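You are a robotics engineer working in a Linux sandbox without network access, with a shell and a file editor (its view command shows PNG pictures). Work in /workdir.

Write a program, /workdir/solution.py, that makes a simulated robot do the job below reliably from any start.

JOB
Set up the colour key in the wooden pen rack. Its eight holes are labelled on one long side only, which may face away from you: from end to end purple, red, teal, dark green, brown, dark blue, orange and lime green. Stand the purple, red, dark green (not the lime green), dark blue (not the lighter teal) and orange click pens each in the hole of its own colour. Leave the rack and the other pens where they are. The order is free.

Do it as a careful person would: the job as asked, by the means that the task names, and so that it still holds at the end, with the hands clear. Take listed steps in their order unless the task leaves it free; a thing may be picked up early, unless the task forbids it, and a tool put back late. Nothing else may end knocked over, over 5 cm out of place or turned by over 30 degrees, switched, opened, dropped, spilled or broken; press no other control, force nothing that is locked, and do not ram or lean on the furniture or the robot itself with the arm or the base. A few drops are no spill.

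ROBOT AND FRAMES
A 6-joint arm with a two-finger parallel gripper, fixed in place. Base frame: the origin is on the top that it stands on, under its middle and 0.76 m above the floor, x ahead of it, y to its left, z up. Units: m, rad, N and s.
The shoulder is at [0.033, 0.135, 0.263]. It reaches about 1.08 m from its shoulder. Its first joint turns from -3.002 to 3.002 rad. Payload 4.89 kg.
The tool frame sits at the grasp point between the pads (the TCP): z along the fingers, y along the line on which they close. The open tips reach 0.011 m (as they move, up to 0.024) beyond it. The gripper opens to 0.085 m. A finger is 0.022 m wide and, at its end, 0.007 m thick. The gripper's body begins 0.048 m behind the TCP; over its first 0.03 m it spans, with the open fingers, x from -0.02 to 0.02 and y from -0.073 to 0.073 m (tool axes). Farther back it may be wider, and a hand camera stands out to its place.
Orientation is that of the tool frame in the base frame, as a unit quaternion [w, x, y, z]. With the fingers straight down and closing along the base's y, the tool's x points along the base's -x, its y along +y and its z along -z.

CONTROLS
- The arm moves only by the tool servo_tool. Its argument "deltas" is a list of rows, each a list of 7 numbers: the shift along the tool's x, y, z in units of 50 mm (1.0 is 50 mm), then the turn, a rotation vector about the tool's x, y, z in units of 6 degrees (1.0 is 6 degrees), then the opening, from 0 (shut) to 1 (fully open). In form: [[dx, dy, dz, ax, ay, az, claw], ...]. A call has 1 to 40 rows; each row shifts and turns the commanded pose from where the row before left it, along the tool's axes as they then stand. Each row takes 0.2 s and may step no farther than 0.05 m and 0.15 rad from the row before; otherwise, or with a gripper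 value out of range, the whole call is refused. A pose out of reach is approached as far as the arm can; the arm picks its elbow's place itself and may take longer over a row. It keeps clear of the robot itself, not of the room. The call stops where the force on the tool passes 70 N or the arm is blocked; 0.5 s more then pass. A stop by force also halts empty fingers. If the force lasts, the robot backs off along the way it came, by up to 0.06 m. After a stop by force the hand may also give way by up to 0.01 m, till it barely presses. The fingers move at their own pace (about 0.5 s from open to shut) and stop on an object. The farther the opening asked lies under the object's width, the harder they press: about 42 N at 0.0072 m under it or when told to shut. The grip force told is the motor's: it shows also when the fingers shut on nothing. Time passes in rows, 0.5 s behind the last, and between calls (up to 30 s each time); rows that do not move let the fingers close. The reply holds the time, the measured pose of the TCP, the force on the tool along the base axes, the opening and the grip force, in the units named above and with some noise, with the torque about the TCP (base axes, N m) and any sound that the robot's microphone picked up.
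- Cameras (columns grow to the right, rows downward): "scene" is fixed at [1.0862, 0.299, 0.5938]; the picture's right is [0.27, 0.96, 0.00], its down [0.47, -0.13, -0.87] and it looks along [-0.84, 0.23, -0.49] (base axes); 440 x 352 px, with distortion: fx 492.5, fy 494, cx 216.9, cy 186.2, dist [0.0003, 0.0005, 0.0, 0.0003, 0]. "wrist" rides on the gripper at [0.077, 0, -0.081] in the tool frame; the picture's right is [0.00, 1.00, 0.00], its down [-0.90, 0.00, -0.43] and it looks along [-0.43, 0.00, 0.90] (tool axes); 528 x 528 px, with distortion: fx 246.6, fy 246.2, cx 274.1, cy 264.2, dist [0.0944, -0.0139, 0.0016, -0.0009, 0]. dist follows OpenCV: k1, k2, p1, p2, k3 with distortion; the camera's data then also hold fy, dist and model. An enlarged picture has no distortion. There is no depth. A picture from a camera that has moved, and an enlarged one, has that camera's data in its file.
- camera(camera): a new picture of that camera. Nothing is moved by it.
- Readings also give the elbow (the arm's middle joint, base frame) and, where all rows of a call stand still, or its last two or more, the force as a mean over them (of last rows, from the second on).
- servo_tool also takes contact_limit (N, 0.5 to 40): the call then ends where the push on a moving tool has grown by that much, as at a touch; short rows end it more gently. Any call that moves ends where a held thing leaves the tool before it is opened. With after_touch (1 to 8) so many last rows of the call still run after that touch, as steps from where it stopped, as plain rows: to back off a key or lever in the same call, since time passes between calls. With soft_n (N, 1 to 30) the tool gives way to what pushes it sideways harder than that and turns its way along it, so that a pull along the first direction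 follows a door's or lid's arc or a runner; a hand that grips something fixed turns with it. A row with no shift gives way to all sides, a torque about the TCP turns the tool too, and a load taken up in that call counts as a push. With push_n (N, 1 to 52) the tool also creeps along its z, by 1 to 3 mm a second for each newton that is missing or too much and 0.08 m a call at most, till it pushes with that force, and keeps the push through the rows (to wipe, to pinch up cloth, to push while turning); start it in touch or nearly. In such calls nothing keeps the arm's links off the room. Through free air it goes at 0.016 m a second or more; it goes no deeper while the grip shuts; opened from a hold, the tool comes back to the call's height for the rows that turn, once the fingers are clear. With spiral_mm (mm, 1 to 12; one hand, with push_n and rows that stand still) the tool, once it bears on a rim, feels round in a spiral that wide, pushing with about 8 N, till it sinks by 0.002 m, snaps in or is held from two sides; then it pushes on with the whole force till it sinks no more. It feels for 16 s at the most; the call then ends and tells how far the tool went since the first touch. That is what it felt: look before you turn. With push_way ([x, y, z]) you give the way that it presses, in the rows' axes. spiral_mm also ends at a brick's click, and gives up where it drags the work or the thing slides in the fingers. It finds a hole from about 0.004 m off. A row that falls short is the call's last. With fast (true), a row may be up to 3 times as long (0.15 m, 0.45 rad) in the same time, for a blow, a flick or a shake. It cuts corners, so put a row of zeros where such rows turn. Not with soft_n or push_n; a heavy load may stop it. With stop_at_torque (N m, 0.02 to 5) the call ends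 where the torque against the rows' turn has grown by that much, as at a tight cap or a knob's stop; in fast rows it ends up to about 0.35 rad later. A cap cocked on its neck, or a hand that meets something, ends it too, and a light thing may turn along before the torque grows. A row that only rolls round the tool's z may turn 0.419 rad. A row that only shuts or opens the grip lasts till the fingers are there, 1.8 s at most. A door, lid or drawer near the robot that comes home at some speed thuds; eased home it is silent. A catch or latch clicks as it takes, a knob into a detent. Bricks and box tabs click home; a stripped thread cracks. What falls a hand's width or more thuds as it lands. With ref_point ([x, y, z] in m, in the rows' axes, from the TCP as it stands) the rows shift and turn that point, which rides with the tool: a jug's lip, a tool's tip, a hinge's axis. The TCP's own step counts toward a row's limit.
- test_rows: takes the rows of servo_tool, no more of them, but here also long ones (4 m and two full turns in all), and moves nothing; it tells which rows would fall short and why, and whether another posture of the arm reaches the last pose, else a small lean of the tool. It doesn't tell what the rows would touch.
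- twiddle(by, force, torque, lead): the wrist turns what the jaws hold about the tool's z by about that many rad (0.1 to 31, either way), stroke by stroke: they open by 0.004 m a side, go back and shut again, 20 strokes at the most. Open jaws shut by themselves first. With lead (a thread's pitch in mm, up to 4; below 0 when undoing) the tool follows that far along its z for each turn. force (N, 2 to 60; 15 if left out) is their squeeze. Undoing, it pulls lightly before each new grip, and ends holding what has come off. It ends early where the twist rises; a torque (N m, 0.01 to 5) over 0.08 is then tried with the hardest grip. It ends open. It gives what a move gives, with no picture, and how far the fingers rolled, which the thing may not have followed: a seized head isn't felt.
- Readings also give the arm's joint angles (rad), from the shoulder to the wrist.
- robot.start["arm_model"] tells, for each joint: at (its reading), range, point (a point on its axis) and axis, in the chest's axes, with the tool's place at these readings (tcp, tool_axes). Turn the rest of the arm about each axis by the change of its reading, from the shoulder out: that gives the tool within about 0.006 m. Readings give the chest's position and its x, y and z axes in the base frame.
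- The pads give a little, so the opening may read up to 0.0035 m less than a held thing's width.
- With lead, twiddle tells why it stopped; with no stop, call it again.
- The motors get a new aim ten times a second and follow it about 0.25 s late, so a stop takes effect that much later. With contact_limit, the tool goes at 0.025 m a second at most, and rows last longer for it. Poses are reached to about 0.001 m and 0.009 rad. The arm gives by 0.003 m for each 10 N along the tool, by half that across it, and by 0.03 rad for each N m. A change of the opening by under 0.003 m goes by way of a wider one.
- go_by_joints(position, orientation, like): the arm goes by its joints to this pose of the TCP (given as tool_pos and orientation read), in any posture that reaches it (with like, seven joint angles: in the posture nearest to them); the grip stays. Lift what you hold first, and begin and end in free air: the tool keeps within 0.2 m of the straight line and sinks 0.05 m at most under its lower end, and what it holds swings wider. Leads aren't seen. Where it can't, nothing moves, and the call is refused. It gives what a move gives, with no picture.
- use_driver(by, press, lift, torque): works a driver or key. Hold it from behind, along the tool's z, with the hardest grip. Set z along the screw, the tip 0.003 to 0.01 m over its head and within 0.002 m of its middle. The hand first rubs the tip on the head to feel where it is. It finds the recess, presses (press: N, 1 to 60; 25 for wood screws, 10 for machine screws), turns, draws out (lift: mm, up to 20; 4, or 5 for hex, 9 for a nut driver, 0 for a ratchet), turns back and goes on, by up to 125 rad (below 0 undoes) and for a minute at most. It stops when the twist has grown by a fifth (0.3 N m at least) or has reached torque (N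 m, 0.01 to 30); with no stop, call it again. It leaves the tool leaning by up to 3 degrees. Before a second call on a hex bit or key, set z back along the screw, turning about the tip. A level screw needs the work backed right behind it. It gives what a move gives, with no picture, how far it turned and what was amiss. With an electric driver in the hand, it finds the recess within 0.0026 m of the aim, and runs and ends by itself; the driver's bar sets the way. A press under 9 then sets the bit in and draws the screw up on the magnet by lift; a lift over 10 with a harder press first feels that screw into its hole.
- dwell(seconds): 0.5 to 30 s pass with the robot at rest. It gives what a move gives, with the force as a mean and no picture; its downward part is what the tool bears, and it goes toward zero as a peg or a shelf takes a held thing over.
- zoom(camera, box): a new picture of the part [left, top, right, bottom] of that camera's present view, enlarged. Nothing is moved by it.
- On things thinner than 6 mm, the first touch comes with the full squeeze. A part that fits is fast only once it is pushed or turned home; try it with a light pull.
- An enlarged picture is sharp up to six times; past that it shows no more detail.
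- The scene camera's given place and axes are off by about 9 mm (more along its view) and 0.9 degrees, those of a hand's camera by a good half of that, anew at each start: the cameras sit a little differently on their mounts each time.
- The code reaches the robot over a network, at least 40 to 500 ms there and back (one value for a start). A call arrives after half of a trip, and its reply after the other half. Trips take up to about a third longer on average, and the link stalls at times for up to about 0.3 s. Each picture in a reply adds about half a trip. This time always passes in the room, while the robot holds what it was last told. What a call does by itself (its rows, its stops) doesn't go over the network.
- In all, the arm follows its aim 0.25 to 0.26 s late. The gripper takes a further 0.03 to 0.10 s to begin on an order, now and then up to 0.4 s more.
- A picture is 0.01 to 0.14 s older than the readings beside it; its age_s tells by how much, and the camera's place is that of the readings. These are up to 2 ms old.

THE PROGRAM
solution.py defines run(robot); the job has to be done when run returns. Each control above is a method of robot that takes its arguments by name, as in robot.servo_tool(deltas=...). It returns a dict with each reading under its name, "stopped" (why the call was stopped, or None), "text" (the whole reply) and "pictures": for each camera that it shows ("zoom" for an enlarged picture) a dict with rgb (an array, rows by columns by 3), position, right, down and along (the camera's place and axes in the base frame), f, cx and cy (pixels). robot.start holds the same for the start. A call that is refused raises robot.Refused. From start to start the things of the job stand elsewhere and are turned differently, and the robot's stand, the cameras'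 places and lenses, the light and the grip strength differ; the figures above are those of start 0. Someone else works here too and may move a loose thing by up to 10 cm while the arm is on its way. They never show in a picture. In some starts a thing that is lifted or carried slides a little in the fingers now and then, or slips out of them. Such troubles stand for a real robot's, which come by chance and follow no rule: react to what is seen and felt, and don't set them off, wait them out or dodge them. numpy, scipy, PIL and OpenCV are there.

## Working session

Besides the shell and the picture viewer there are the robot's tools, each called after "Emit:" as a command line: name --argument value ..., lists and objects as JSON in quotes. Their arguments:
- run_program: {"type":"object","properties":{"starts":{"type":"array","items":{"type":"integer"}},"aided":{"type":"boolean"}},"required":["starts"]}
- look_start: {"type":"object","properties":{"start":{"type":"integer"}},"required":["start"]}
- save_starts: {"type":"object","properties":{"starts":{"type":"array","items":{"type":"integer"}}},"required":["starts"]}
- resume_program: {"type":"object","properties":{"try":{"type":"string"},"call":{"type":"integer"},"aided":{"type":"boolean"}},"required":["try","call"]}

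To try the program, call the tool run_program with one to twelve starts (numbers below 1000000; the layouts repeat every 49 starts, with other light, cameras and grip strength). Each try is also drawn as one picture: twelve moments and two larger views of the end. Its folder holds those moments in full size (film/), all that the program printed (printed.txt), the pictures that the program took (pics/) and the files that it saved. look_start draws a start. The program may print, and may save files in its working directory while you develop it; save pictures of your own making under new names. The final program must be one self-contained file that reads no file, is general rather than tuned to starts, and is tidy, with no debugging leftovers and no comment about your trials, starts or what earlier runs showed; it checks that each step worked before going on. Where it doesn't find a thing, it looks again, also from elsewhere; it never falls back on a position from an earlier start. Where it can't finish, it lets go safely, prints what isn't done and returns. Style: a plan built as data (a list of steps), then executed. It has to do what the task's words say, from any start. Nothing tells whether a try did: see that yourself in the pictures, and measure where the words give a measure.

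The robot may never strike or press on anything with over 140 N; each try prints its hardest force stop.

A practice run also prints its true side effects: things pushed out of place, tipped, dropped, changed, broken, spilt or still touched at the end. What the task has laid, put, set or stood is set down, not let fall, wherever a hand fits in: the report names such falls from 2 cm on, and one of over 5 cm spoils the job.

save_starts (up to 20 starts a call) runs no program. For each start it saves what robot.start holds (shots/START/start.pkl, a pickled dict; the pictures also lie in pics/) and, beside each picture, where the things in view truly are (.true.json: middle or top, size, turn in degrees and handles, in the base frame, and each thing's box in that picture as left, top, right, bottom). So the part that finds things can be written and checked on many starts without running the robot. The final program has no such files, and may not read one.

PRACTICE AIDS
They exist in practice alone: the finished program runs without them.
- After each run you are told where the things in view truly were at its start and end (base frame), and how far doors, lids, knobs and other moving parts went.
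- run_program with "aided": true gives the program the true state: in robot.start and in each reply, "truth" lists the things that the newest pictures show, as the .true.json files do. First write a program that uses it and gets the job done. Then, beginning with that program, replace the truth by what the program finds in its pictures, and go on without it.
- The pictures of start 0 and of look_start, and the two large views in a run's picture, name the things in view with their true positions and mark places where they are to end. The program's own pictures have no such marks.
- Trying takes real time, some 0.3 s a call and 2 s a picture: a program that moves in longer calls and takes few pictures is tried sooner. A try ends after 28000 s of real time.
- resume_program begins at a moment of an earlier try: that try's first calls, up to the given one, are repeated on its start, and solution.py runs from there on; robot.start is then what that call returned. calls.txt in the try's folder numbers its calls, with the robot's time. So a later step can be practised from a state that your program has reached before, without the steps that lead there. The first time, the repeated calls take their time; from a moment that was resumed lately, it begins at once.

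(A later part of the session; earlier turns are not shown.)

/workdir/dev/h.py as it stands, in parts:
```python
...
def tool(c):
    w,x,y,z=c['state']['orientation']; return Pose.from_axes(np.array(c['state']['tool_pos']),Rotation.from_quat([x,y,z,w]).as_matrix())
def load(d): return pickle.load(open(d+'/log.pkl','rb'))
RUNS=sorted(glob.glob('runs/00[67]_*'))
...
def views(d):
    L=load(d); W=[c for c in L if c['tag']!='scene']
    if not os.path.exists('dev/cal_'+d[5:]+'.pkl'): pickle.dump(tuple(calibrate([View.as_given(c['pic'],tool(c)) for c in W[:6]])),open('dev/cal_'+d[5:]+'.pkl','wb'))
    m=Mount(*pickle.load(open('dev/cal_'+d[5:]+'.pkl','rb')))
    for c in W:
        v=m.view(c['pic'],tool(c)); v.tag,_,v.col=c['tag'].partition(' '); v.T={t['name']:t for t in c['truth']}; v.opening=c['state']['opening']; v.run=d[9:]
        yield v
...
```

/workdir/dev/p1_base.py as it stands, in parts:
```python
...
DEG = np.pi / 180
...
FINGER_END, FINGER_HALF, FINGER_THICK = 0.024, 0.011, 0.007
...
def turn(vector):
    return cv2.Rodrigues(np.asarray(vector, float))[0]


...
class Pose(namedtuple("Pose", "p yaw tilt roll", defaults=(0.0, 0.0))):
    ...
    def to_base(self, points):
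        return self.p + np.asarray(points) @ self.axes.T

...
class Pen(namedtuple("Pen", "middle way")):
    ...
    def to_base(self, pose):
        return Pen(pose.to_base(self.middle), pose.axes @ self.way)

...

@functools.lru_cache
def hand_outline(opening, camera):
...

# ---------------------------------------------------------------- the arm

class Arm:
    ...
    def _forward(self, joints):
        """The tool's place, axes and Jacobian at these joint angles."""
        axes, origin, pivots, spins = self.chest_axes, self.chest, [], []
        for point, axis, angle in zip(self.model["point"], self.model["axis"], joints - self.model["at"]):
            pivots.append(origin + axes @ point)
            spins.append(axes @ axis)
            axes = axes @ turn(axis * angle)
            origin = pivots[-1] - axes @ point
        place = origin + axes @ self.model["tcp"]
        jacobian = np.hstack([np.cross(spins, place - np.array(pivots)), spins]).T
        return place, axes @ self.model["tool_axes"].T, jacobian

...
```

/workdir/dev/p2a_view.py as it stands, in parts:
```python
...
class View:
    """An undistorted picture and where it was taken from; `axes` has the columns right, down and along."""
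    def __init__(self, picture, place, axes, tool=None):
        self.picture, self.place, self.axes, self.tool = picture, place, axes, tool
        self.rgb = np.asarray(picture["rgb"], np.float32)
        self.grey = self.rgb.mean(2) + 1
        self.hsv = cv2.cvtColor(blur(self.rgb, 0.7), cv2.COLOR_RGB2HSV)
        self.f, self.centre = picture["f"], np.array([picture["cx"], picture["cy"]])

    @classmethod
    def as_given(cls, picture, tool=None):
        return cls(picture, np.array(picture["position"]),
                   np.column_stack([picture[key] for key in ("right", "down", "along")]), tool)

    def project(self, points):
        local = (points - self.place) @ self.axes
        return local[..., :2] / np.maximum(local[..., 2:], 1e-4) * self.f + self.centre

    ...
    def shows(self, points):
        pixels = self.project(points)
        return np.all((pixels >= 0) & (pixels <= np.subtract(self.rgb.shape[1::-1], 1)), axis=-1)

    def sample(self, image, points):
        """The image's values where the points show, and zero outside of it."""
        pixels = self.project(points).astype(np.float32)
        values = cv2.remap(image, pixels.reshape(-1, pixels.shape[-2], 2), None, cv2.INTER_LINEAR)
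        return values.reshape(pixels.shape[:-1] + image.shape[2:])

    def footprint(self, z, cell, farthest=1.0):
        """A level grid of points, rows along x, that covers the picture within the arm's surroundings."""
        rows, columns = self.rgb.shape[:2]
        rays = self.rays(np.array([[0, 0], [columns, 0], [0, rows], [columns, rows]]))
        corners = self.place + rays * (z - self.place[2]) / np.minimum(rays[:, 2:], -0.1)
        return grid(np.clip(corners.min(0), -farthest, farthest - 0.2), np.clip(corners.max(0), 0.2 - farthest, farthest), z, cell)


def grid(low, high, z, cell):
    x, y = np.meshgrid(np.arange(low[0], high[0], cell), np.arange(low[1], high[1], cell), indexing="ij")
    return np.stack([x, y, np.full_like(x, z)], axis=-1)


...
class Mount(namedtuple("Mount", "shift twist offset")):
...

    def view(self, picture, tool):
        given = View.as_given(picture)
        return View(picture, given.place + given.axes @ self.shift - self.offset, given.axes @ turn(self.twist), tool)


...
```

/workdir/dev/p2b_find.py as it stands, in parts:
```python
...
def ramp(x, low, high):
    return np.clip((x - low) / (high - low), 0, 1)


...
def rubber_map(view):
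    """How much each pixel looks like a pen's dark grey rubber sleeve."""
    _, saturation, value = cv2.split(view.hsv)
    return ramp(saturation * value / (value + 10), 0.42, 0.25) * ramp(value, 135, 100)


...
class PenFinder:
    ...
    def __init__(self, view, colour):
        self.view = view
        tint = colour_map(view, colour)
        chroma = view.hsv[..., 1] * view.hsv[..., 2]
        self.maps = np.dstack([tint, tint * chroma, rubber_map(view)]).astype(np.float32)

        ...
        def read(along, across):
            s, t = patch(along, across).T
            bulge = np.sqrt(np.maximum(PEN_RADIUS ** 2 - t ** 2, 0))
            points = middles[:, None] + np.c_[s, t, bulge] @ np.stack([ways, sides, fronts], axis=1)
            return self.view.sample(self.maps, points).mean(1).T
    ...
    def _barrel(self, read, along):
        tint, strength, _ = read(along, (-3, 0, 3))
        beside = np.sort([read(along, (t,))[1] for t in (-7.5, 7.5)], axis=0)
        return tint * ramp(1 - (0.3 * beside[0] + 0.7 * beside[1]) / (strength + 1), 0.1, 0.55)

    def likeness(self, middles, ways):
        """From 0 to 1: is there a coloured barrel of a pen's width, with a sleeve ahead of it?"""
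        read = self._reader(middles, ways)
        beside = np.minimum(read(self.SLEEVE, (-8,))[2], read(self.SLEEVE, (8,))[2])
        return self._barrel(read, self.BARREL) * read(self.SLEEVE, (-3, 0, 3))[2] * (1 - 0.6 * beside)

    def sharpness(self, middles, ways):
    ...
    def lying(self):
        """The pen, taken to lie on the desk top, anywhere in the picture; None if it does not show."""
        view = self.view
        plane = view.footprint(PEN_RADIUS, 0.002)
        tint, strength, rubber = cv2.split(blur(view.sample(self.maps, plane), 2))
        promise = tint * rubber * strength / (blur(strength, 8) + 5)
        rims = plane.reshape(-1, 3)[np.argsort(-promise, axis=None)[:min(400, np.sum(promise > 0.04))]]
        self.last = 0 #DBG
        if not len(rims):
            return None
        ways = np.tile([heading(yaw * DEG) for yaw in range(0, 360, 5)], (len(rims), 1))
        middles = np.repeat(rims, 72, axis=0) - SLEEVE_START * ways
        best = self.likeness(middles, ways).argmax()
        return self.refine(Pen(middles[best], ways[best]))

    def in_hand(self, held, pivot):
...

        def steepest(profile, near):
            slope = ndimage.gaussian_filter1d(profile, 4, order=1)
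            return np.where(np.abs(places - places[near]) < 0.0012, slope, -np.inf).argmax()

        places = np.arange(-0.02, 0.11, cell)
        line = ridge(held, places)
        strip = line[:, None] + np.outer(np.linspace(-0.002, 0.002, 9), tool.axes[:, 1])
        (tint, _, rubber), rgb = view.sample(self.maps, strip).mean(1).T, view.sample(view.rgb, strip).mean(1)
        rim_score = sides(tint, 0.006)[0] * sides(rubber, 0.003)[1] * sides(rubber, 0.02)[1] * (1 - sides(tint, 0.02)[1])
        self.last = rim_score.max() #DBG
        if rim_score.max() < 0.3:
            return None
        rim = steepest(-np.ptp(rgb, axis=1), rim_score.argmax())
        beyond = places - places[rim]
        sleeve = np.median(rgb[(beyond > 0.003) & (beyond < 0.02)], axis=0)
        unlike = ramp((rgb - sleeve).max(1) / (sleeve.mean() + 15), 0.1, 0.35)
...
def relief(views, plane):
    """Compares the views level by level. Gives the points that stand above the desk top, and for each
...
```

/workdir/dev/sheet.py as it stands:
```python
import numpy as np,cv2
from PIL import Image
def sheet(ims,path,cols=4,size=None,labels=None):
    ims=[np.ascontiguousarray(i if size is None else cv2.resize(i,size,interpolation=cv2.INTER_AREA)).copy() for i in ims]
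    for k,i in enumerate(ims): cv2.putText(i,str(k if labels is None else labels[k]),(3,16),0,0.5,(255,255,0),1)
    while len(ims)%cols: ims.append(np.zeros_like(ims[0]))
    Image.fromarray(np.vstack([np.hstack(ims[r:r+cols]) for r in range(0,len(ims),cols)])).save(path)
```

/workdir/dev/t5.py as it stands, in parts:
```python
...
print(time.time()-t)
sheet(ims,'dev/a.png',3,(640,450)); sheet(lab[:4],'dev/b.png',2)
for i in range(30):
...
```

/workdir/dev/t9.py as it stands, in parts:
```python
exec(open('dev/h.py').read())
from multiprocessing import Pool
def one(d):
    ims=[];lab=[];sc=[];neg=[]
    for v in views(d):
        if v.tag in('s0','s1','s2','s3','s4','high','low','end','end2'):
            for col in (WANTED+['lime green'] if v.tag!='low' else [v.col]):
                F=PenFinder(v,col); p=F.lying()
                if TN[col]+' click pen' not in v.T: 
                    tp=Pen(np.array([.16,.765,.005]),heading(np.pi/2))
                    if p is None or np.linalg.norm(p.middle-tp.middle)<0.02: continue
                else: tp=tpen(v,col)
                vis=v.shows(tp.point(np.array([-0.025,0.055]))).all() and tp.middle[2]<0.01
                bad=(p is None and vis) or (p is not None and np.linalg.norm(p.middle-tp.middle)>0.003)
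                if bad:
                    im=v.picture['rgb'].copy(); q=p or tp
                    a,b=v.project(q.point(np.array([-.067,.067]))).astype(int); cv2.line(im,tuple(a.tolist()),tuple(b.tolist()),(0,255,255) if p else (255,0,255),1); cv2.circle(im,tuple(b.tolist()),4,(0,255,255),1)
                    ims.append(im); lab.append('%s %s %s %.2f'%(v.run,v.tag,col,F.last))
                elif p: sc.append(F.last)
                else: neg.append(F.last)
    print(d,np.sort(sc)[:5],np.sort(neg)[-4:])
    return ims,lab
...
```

View /workdir/dev/a.png

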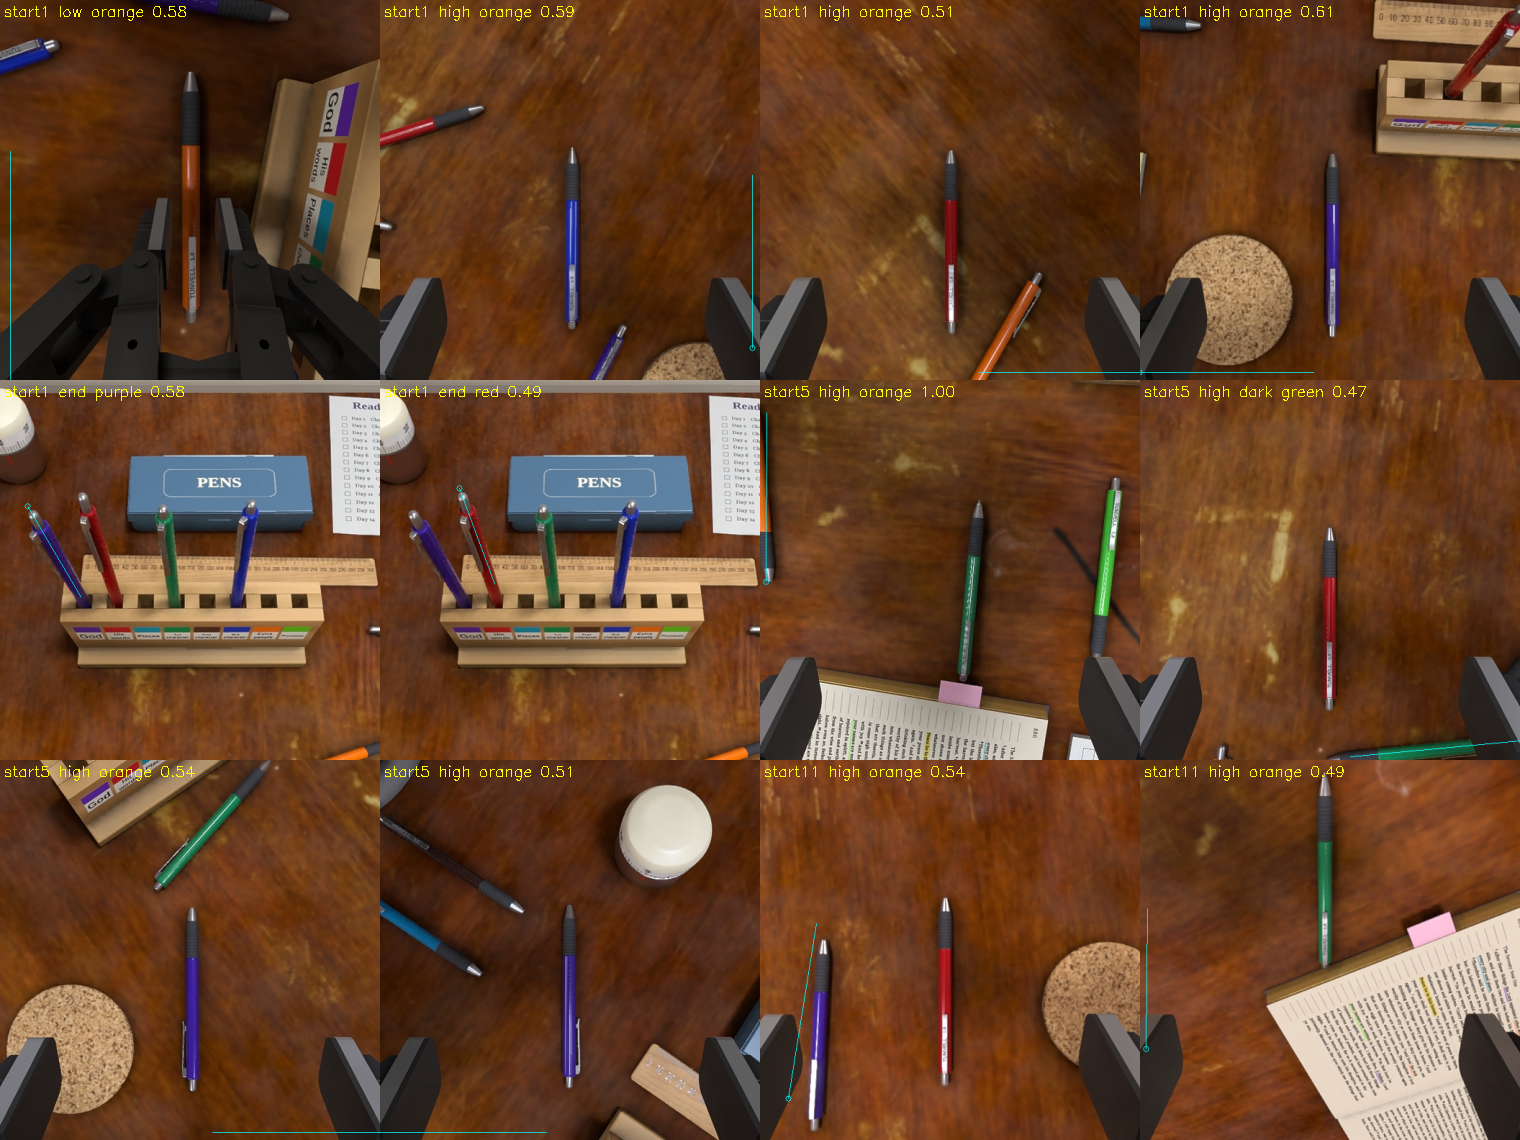

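```bash
cd /workdir; python3 - <<'EOF'
s=open('dev/p2a_view.py').read()
s=s.replace('''        self.f, self.centre = picture["f"], np.array([picture["cx"], picture["cy"]])
''','''        self.f, self.centre = picture["f"], np.array([picture["cx"], picture["cy"]])
        self.unhidden = np.ones(self.grey.shape, np.uint8)
''')
s=s.replace('''    def footprint(self''','''    def hide(self, points):
        """Marks the pixels that a body with this outline covers."""
        cv2.fillConvexPoly(self.unhidden, cv2.convexHull(self.project(points).astype(np.int32)), 0)

    def footprint(self''')
s=s.replace('''    def view(self, picture, tool):
        given = View.as_given(picture)
        return View(picture, given.place + given.axes @ self.shift - self.offset, given.axes @ turn(self.twist), tool)
''','''    def view(self, picture, tool, opening):
        given = View.as_given(picture)
        view = View(picture, given.place + given.axes @ self.shift - self.offset, given.axes @ turn(self.twist), tool)
        for side in (-1, 1):
            view.hide(tool.to_base(finger_outline(opening) * [1, side, 1]))
        return view
''')
open('dev/p2a_view.py','w').write(s)
s=open('dev/p1_base.py').read()
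a=s.index('@functools.lru_cache'); b=s.index('# ---------------------------------------------------------------- the arm')
s=s[:a]+'''def finger_outline(opening):
    """Points on the outside of one finger and its links, in the tool frame."""
    g = opening / 2
    # z, half size along x, outer y and inner y
    levels = np.array([[-0.080, 0.020, 0.062 + g / 4, 0.008],
                       [-0.060, 0.019, 0.063 + g / 4, 0.008],
                       [-0.023, 0.015, g + 0.031, g],
                       [-0.013, 0.012, g + 0.013, g],
                       [FINGER_END, FINGER_HALF, g + FINGER_THICK, g]])
    points = []
    for z in np.linspace(levels[0, 0], FINGER_END, 27):
        x, outer, inner = (np.interp(z, levels[:, 0], column) for column in levels.T[1:])
        points += [(i * x, outer, z) for i in (-1, -0.5, 0, 0.5, 1)]
        points += [(i * x, y, z) for i in (-1, 1) for y in np.arange(inner, outer - 0.004, 0.009)]
    return np.array(points)


@functools.lru_cache
def hand_outline(opening, camera):
    """Points on the outside of the fingers, the wrist and the hand camera, in the tool frame."""
    finger = finger_outline(opening)
    wrist = [(0.039 * np.cos(a), 0.044 * np.sin(a), z)
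             for a in np.arange(0, 360, 15) * DEG for z in np.arange(-0.070, -0.25, -0.012)]
    housing = camera + 0.02 * np.array(list(itertools.product((-1, 0, 1), repeat=3)))
    return np.vstack([finger, finger * [1, -1, 1], wrist, housing])


'''+s[b:]
open('dev/p1_base.py','w').write(s)
s=open('dev/p2b_find.py').read()
s=s.replace('''0.42, 0.25) * ramp(value, 135, 100)''','''0.42, 0.25) * ramp(value, 135, 100) * view.unhidden''')
s=s.replace('''        return self._barrel(read, self.BARREL) * read(self.SLEEVE, (-3, 0, 3))[2] * (1 - 0.6 * beside)
''','''        shown = read((-22, 52), (-9, 9))[3] > 0.99
        return shown * self._barrel(read, self.BARREL) * read(self.SLEEVE, (-3, 0, 3))[2] * (1 - 0.6 * beside)
''')
s=s.replace('''rubber_map(view)]).astype''','''rubber_map(view), np.ones_like(tint)]).astype''')
s=s.replace('tint, strength, _ = read(along, (-3, 0, 3))','tint, strength = read(along, (-3, 0, 3))[:2]')
s=s.replace('tint, strength, rubber = cv2.split(','tint, strength, rubber, _ = cv2.split(')
s=s.replace('(tint, _, rubber), rgb','(tint, _, rubber, _), rgb')
open('dev/p2b_find.py','w').write(s)
s=open('dev/h.py').read()
s=s.replace("m.view(c['pic'],tool(c))","m.view(c['pic'],tool(c),c['state']['opening'])")
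open('dev/h.py','w').write(s)
EOF
sed -i "s/,'end','end2')/)/; s/Pool(6)/Pool(2)/" dev/t9.py; python3 dev/t9.py
cat > dev/t10.py <<'EOF'
exec(open('dev/h.py').read())
ims=[]
for d in RUNS[:3]:
    V=list(itertools.islice(views(d),9)); t=time.time()
    plane=grid([-0.05,0.15],[0.6,0.98],0.0,0.0015)
    pts,bare=relief(V[:6],plane); print(time.time()-t,len(pts))
    im=np.zeros(plane.shape[:2]+(3,),np.float32)
    for v in V[:6][::-1]:
        m=v.shows(plane); im[m]=v.sample(v.rgb,plane)[m]
    im=im.astype(np.uint8); im2=im.copy(); im2[~bare]//=3
    ij=np.round((pts[:,:2]-plane[0,0,:2])/0.0015).astype(int)
    im2[ij[:,0],ij[:,1]]=cv2.applyColorMap((pts[:,2]/0.06*255).astype(np.uint8)[:,None],cv2.COLORMAP_JET)[:,0,::-1]
    ims+=[im,im2]
    v=V[6+RUNS.index(d)]; m=v.picture['rgb'].copy(); m[v.unhidden==0,2]=200; ims.append(cv2.resize(m,im.shape[1::-1]))
sheet(ims,'dev/b.png',3,(480,376))
for d in RUNS: print(d,min(c['state']['joint angles'][1] for c in load(d)),max(c['state']['joint angles'][3] for c in load(d)))
EOF
python3 dev/t10.py
```

```text
runs/006_start5 [0.69 0.73 0.79 0.84 0.85] [0.1  0.16 0.17 0.22]
runs/007_start2 [0.9  0.91 0.94 0.96 0.99] [0.1  0.11 0.19 0.3 ]
runs/007_start6 [0.81 0.88 0.89 0.89 0.91] [0.1  0.18 0.2  0.21]
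runs/006_start1 [0.83 0.87 0.88 0.89 0.89] [0.05 0.06 0.13 0.13]
runs/007_start11 [0.66 0.73 0.74 0.75 0.75] [0.06 0.06 0.12 0.31]
runs/007_start7 [0.85 0.88 0.91 0.95 0.96] [0.1  0.12 0.13 0.3 ]
['start1 high orange 0.00', 'start5 high lime green 0.25', 'start5 high dark green 0.00', 'start2 s4 dark blue 0.00', 'start2 high red 0.33', 'start2 high lime green 0.05', 'start7 s4 red 0.00']
3.9236531257629395 21904
3.626538038253784 19879
3.6480071544647217 19072
runs/006_start1 0.026 2.433
runs/006_start5 -0.03 2.588
runs/007_start11 0.154 2.433
runs/007_start2 0.178 2.429
runs/007_start6 0.222 2.192
runs/007_start7 0.185 2.433
```

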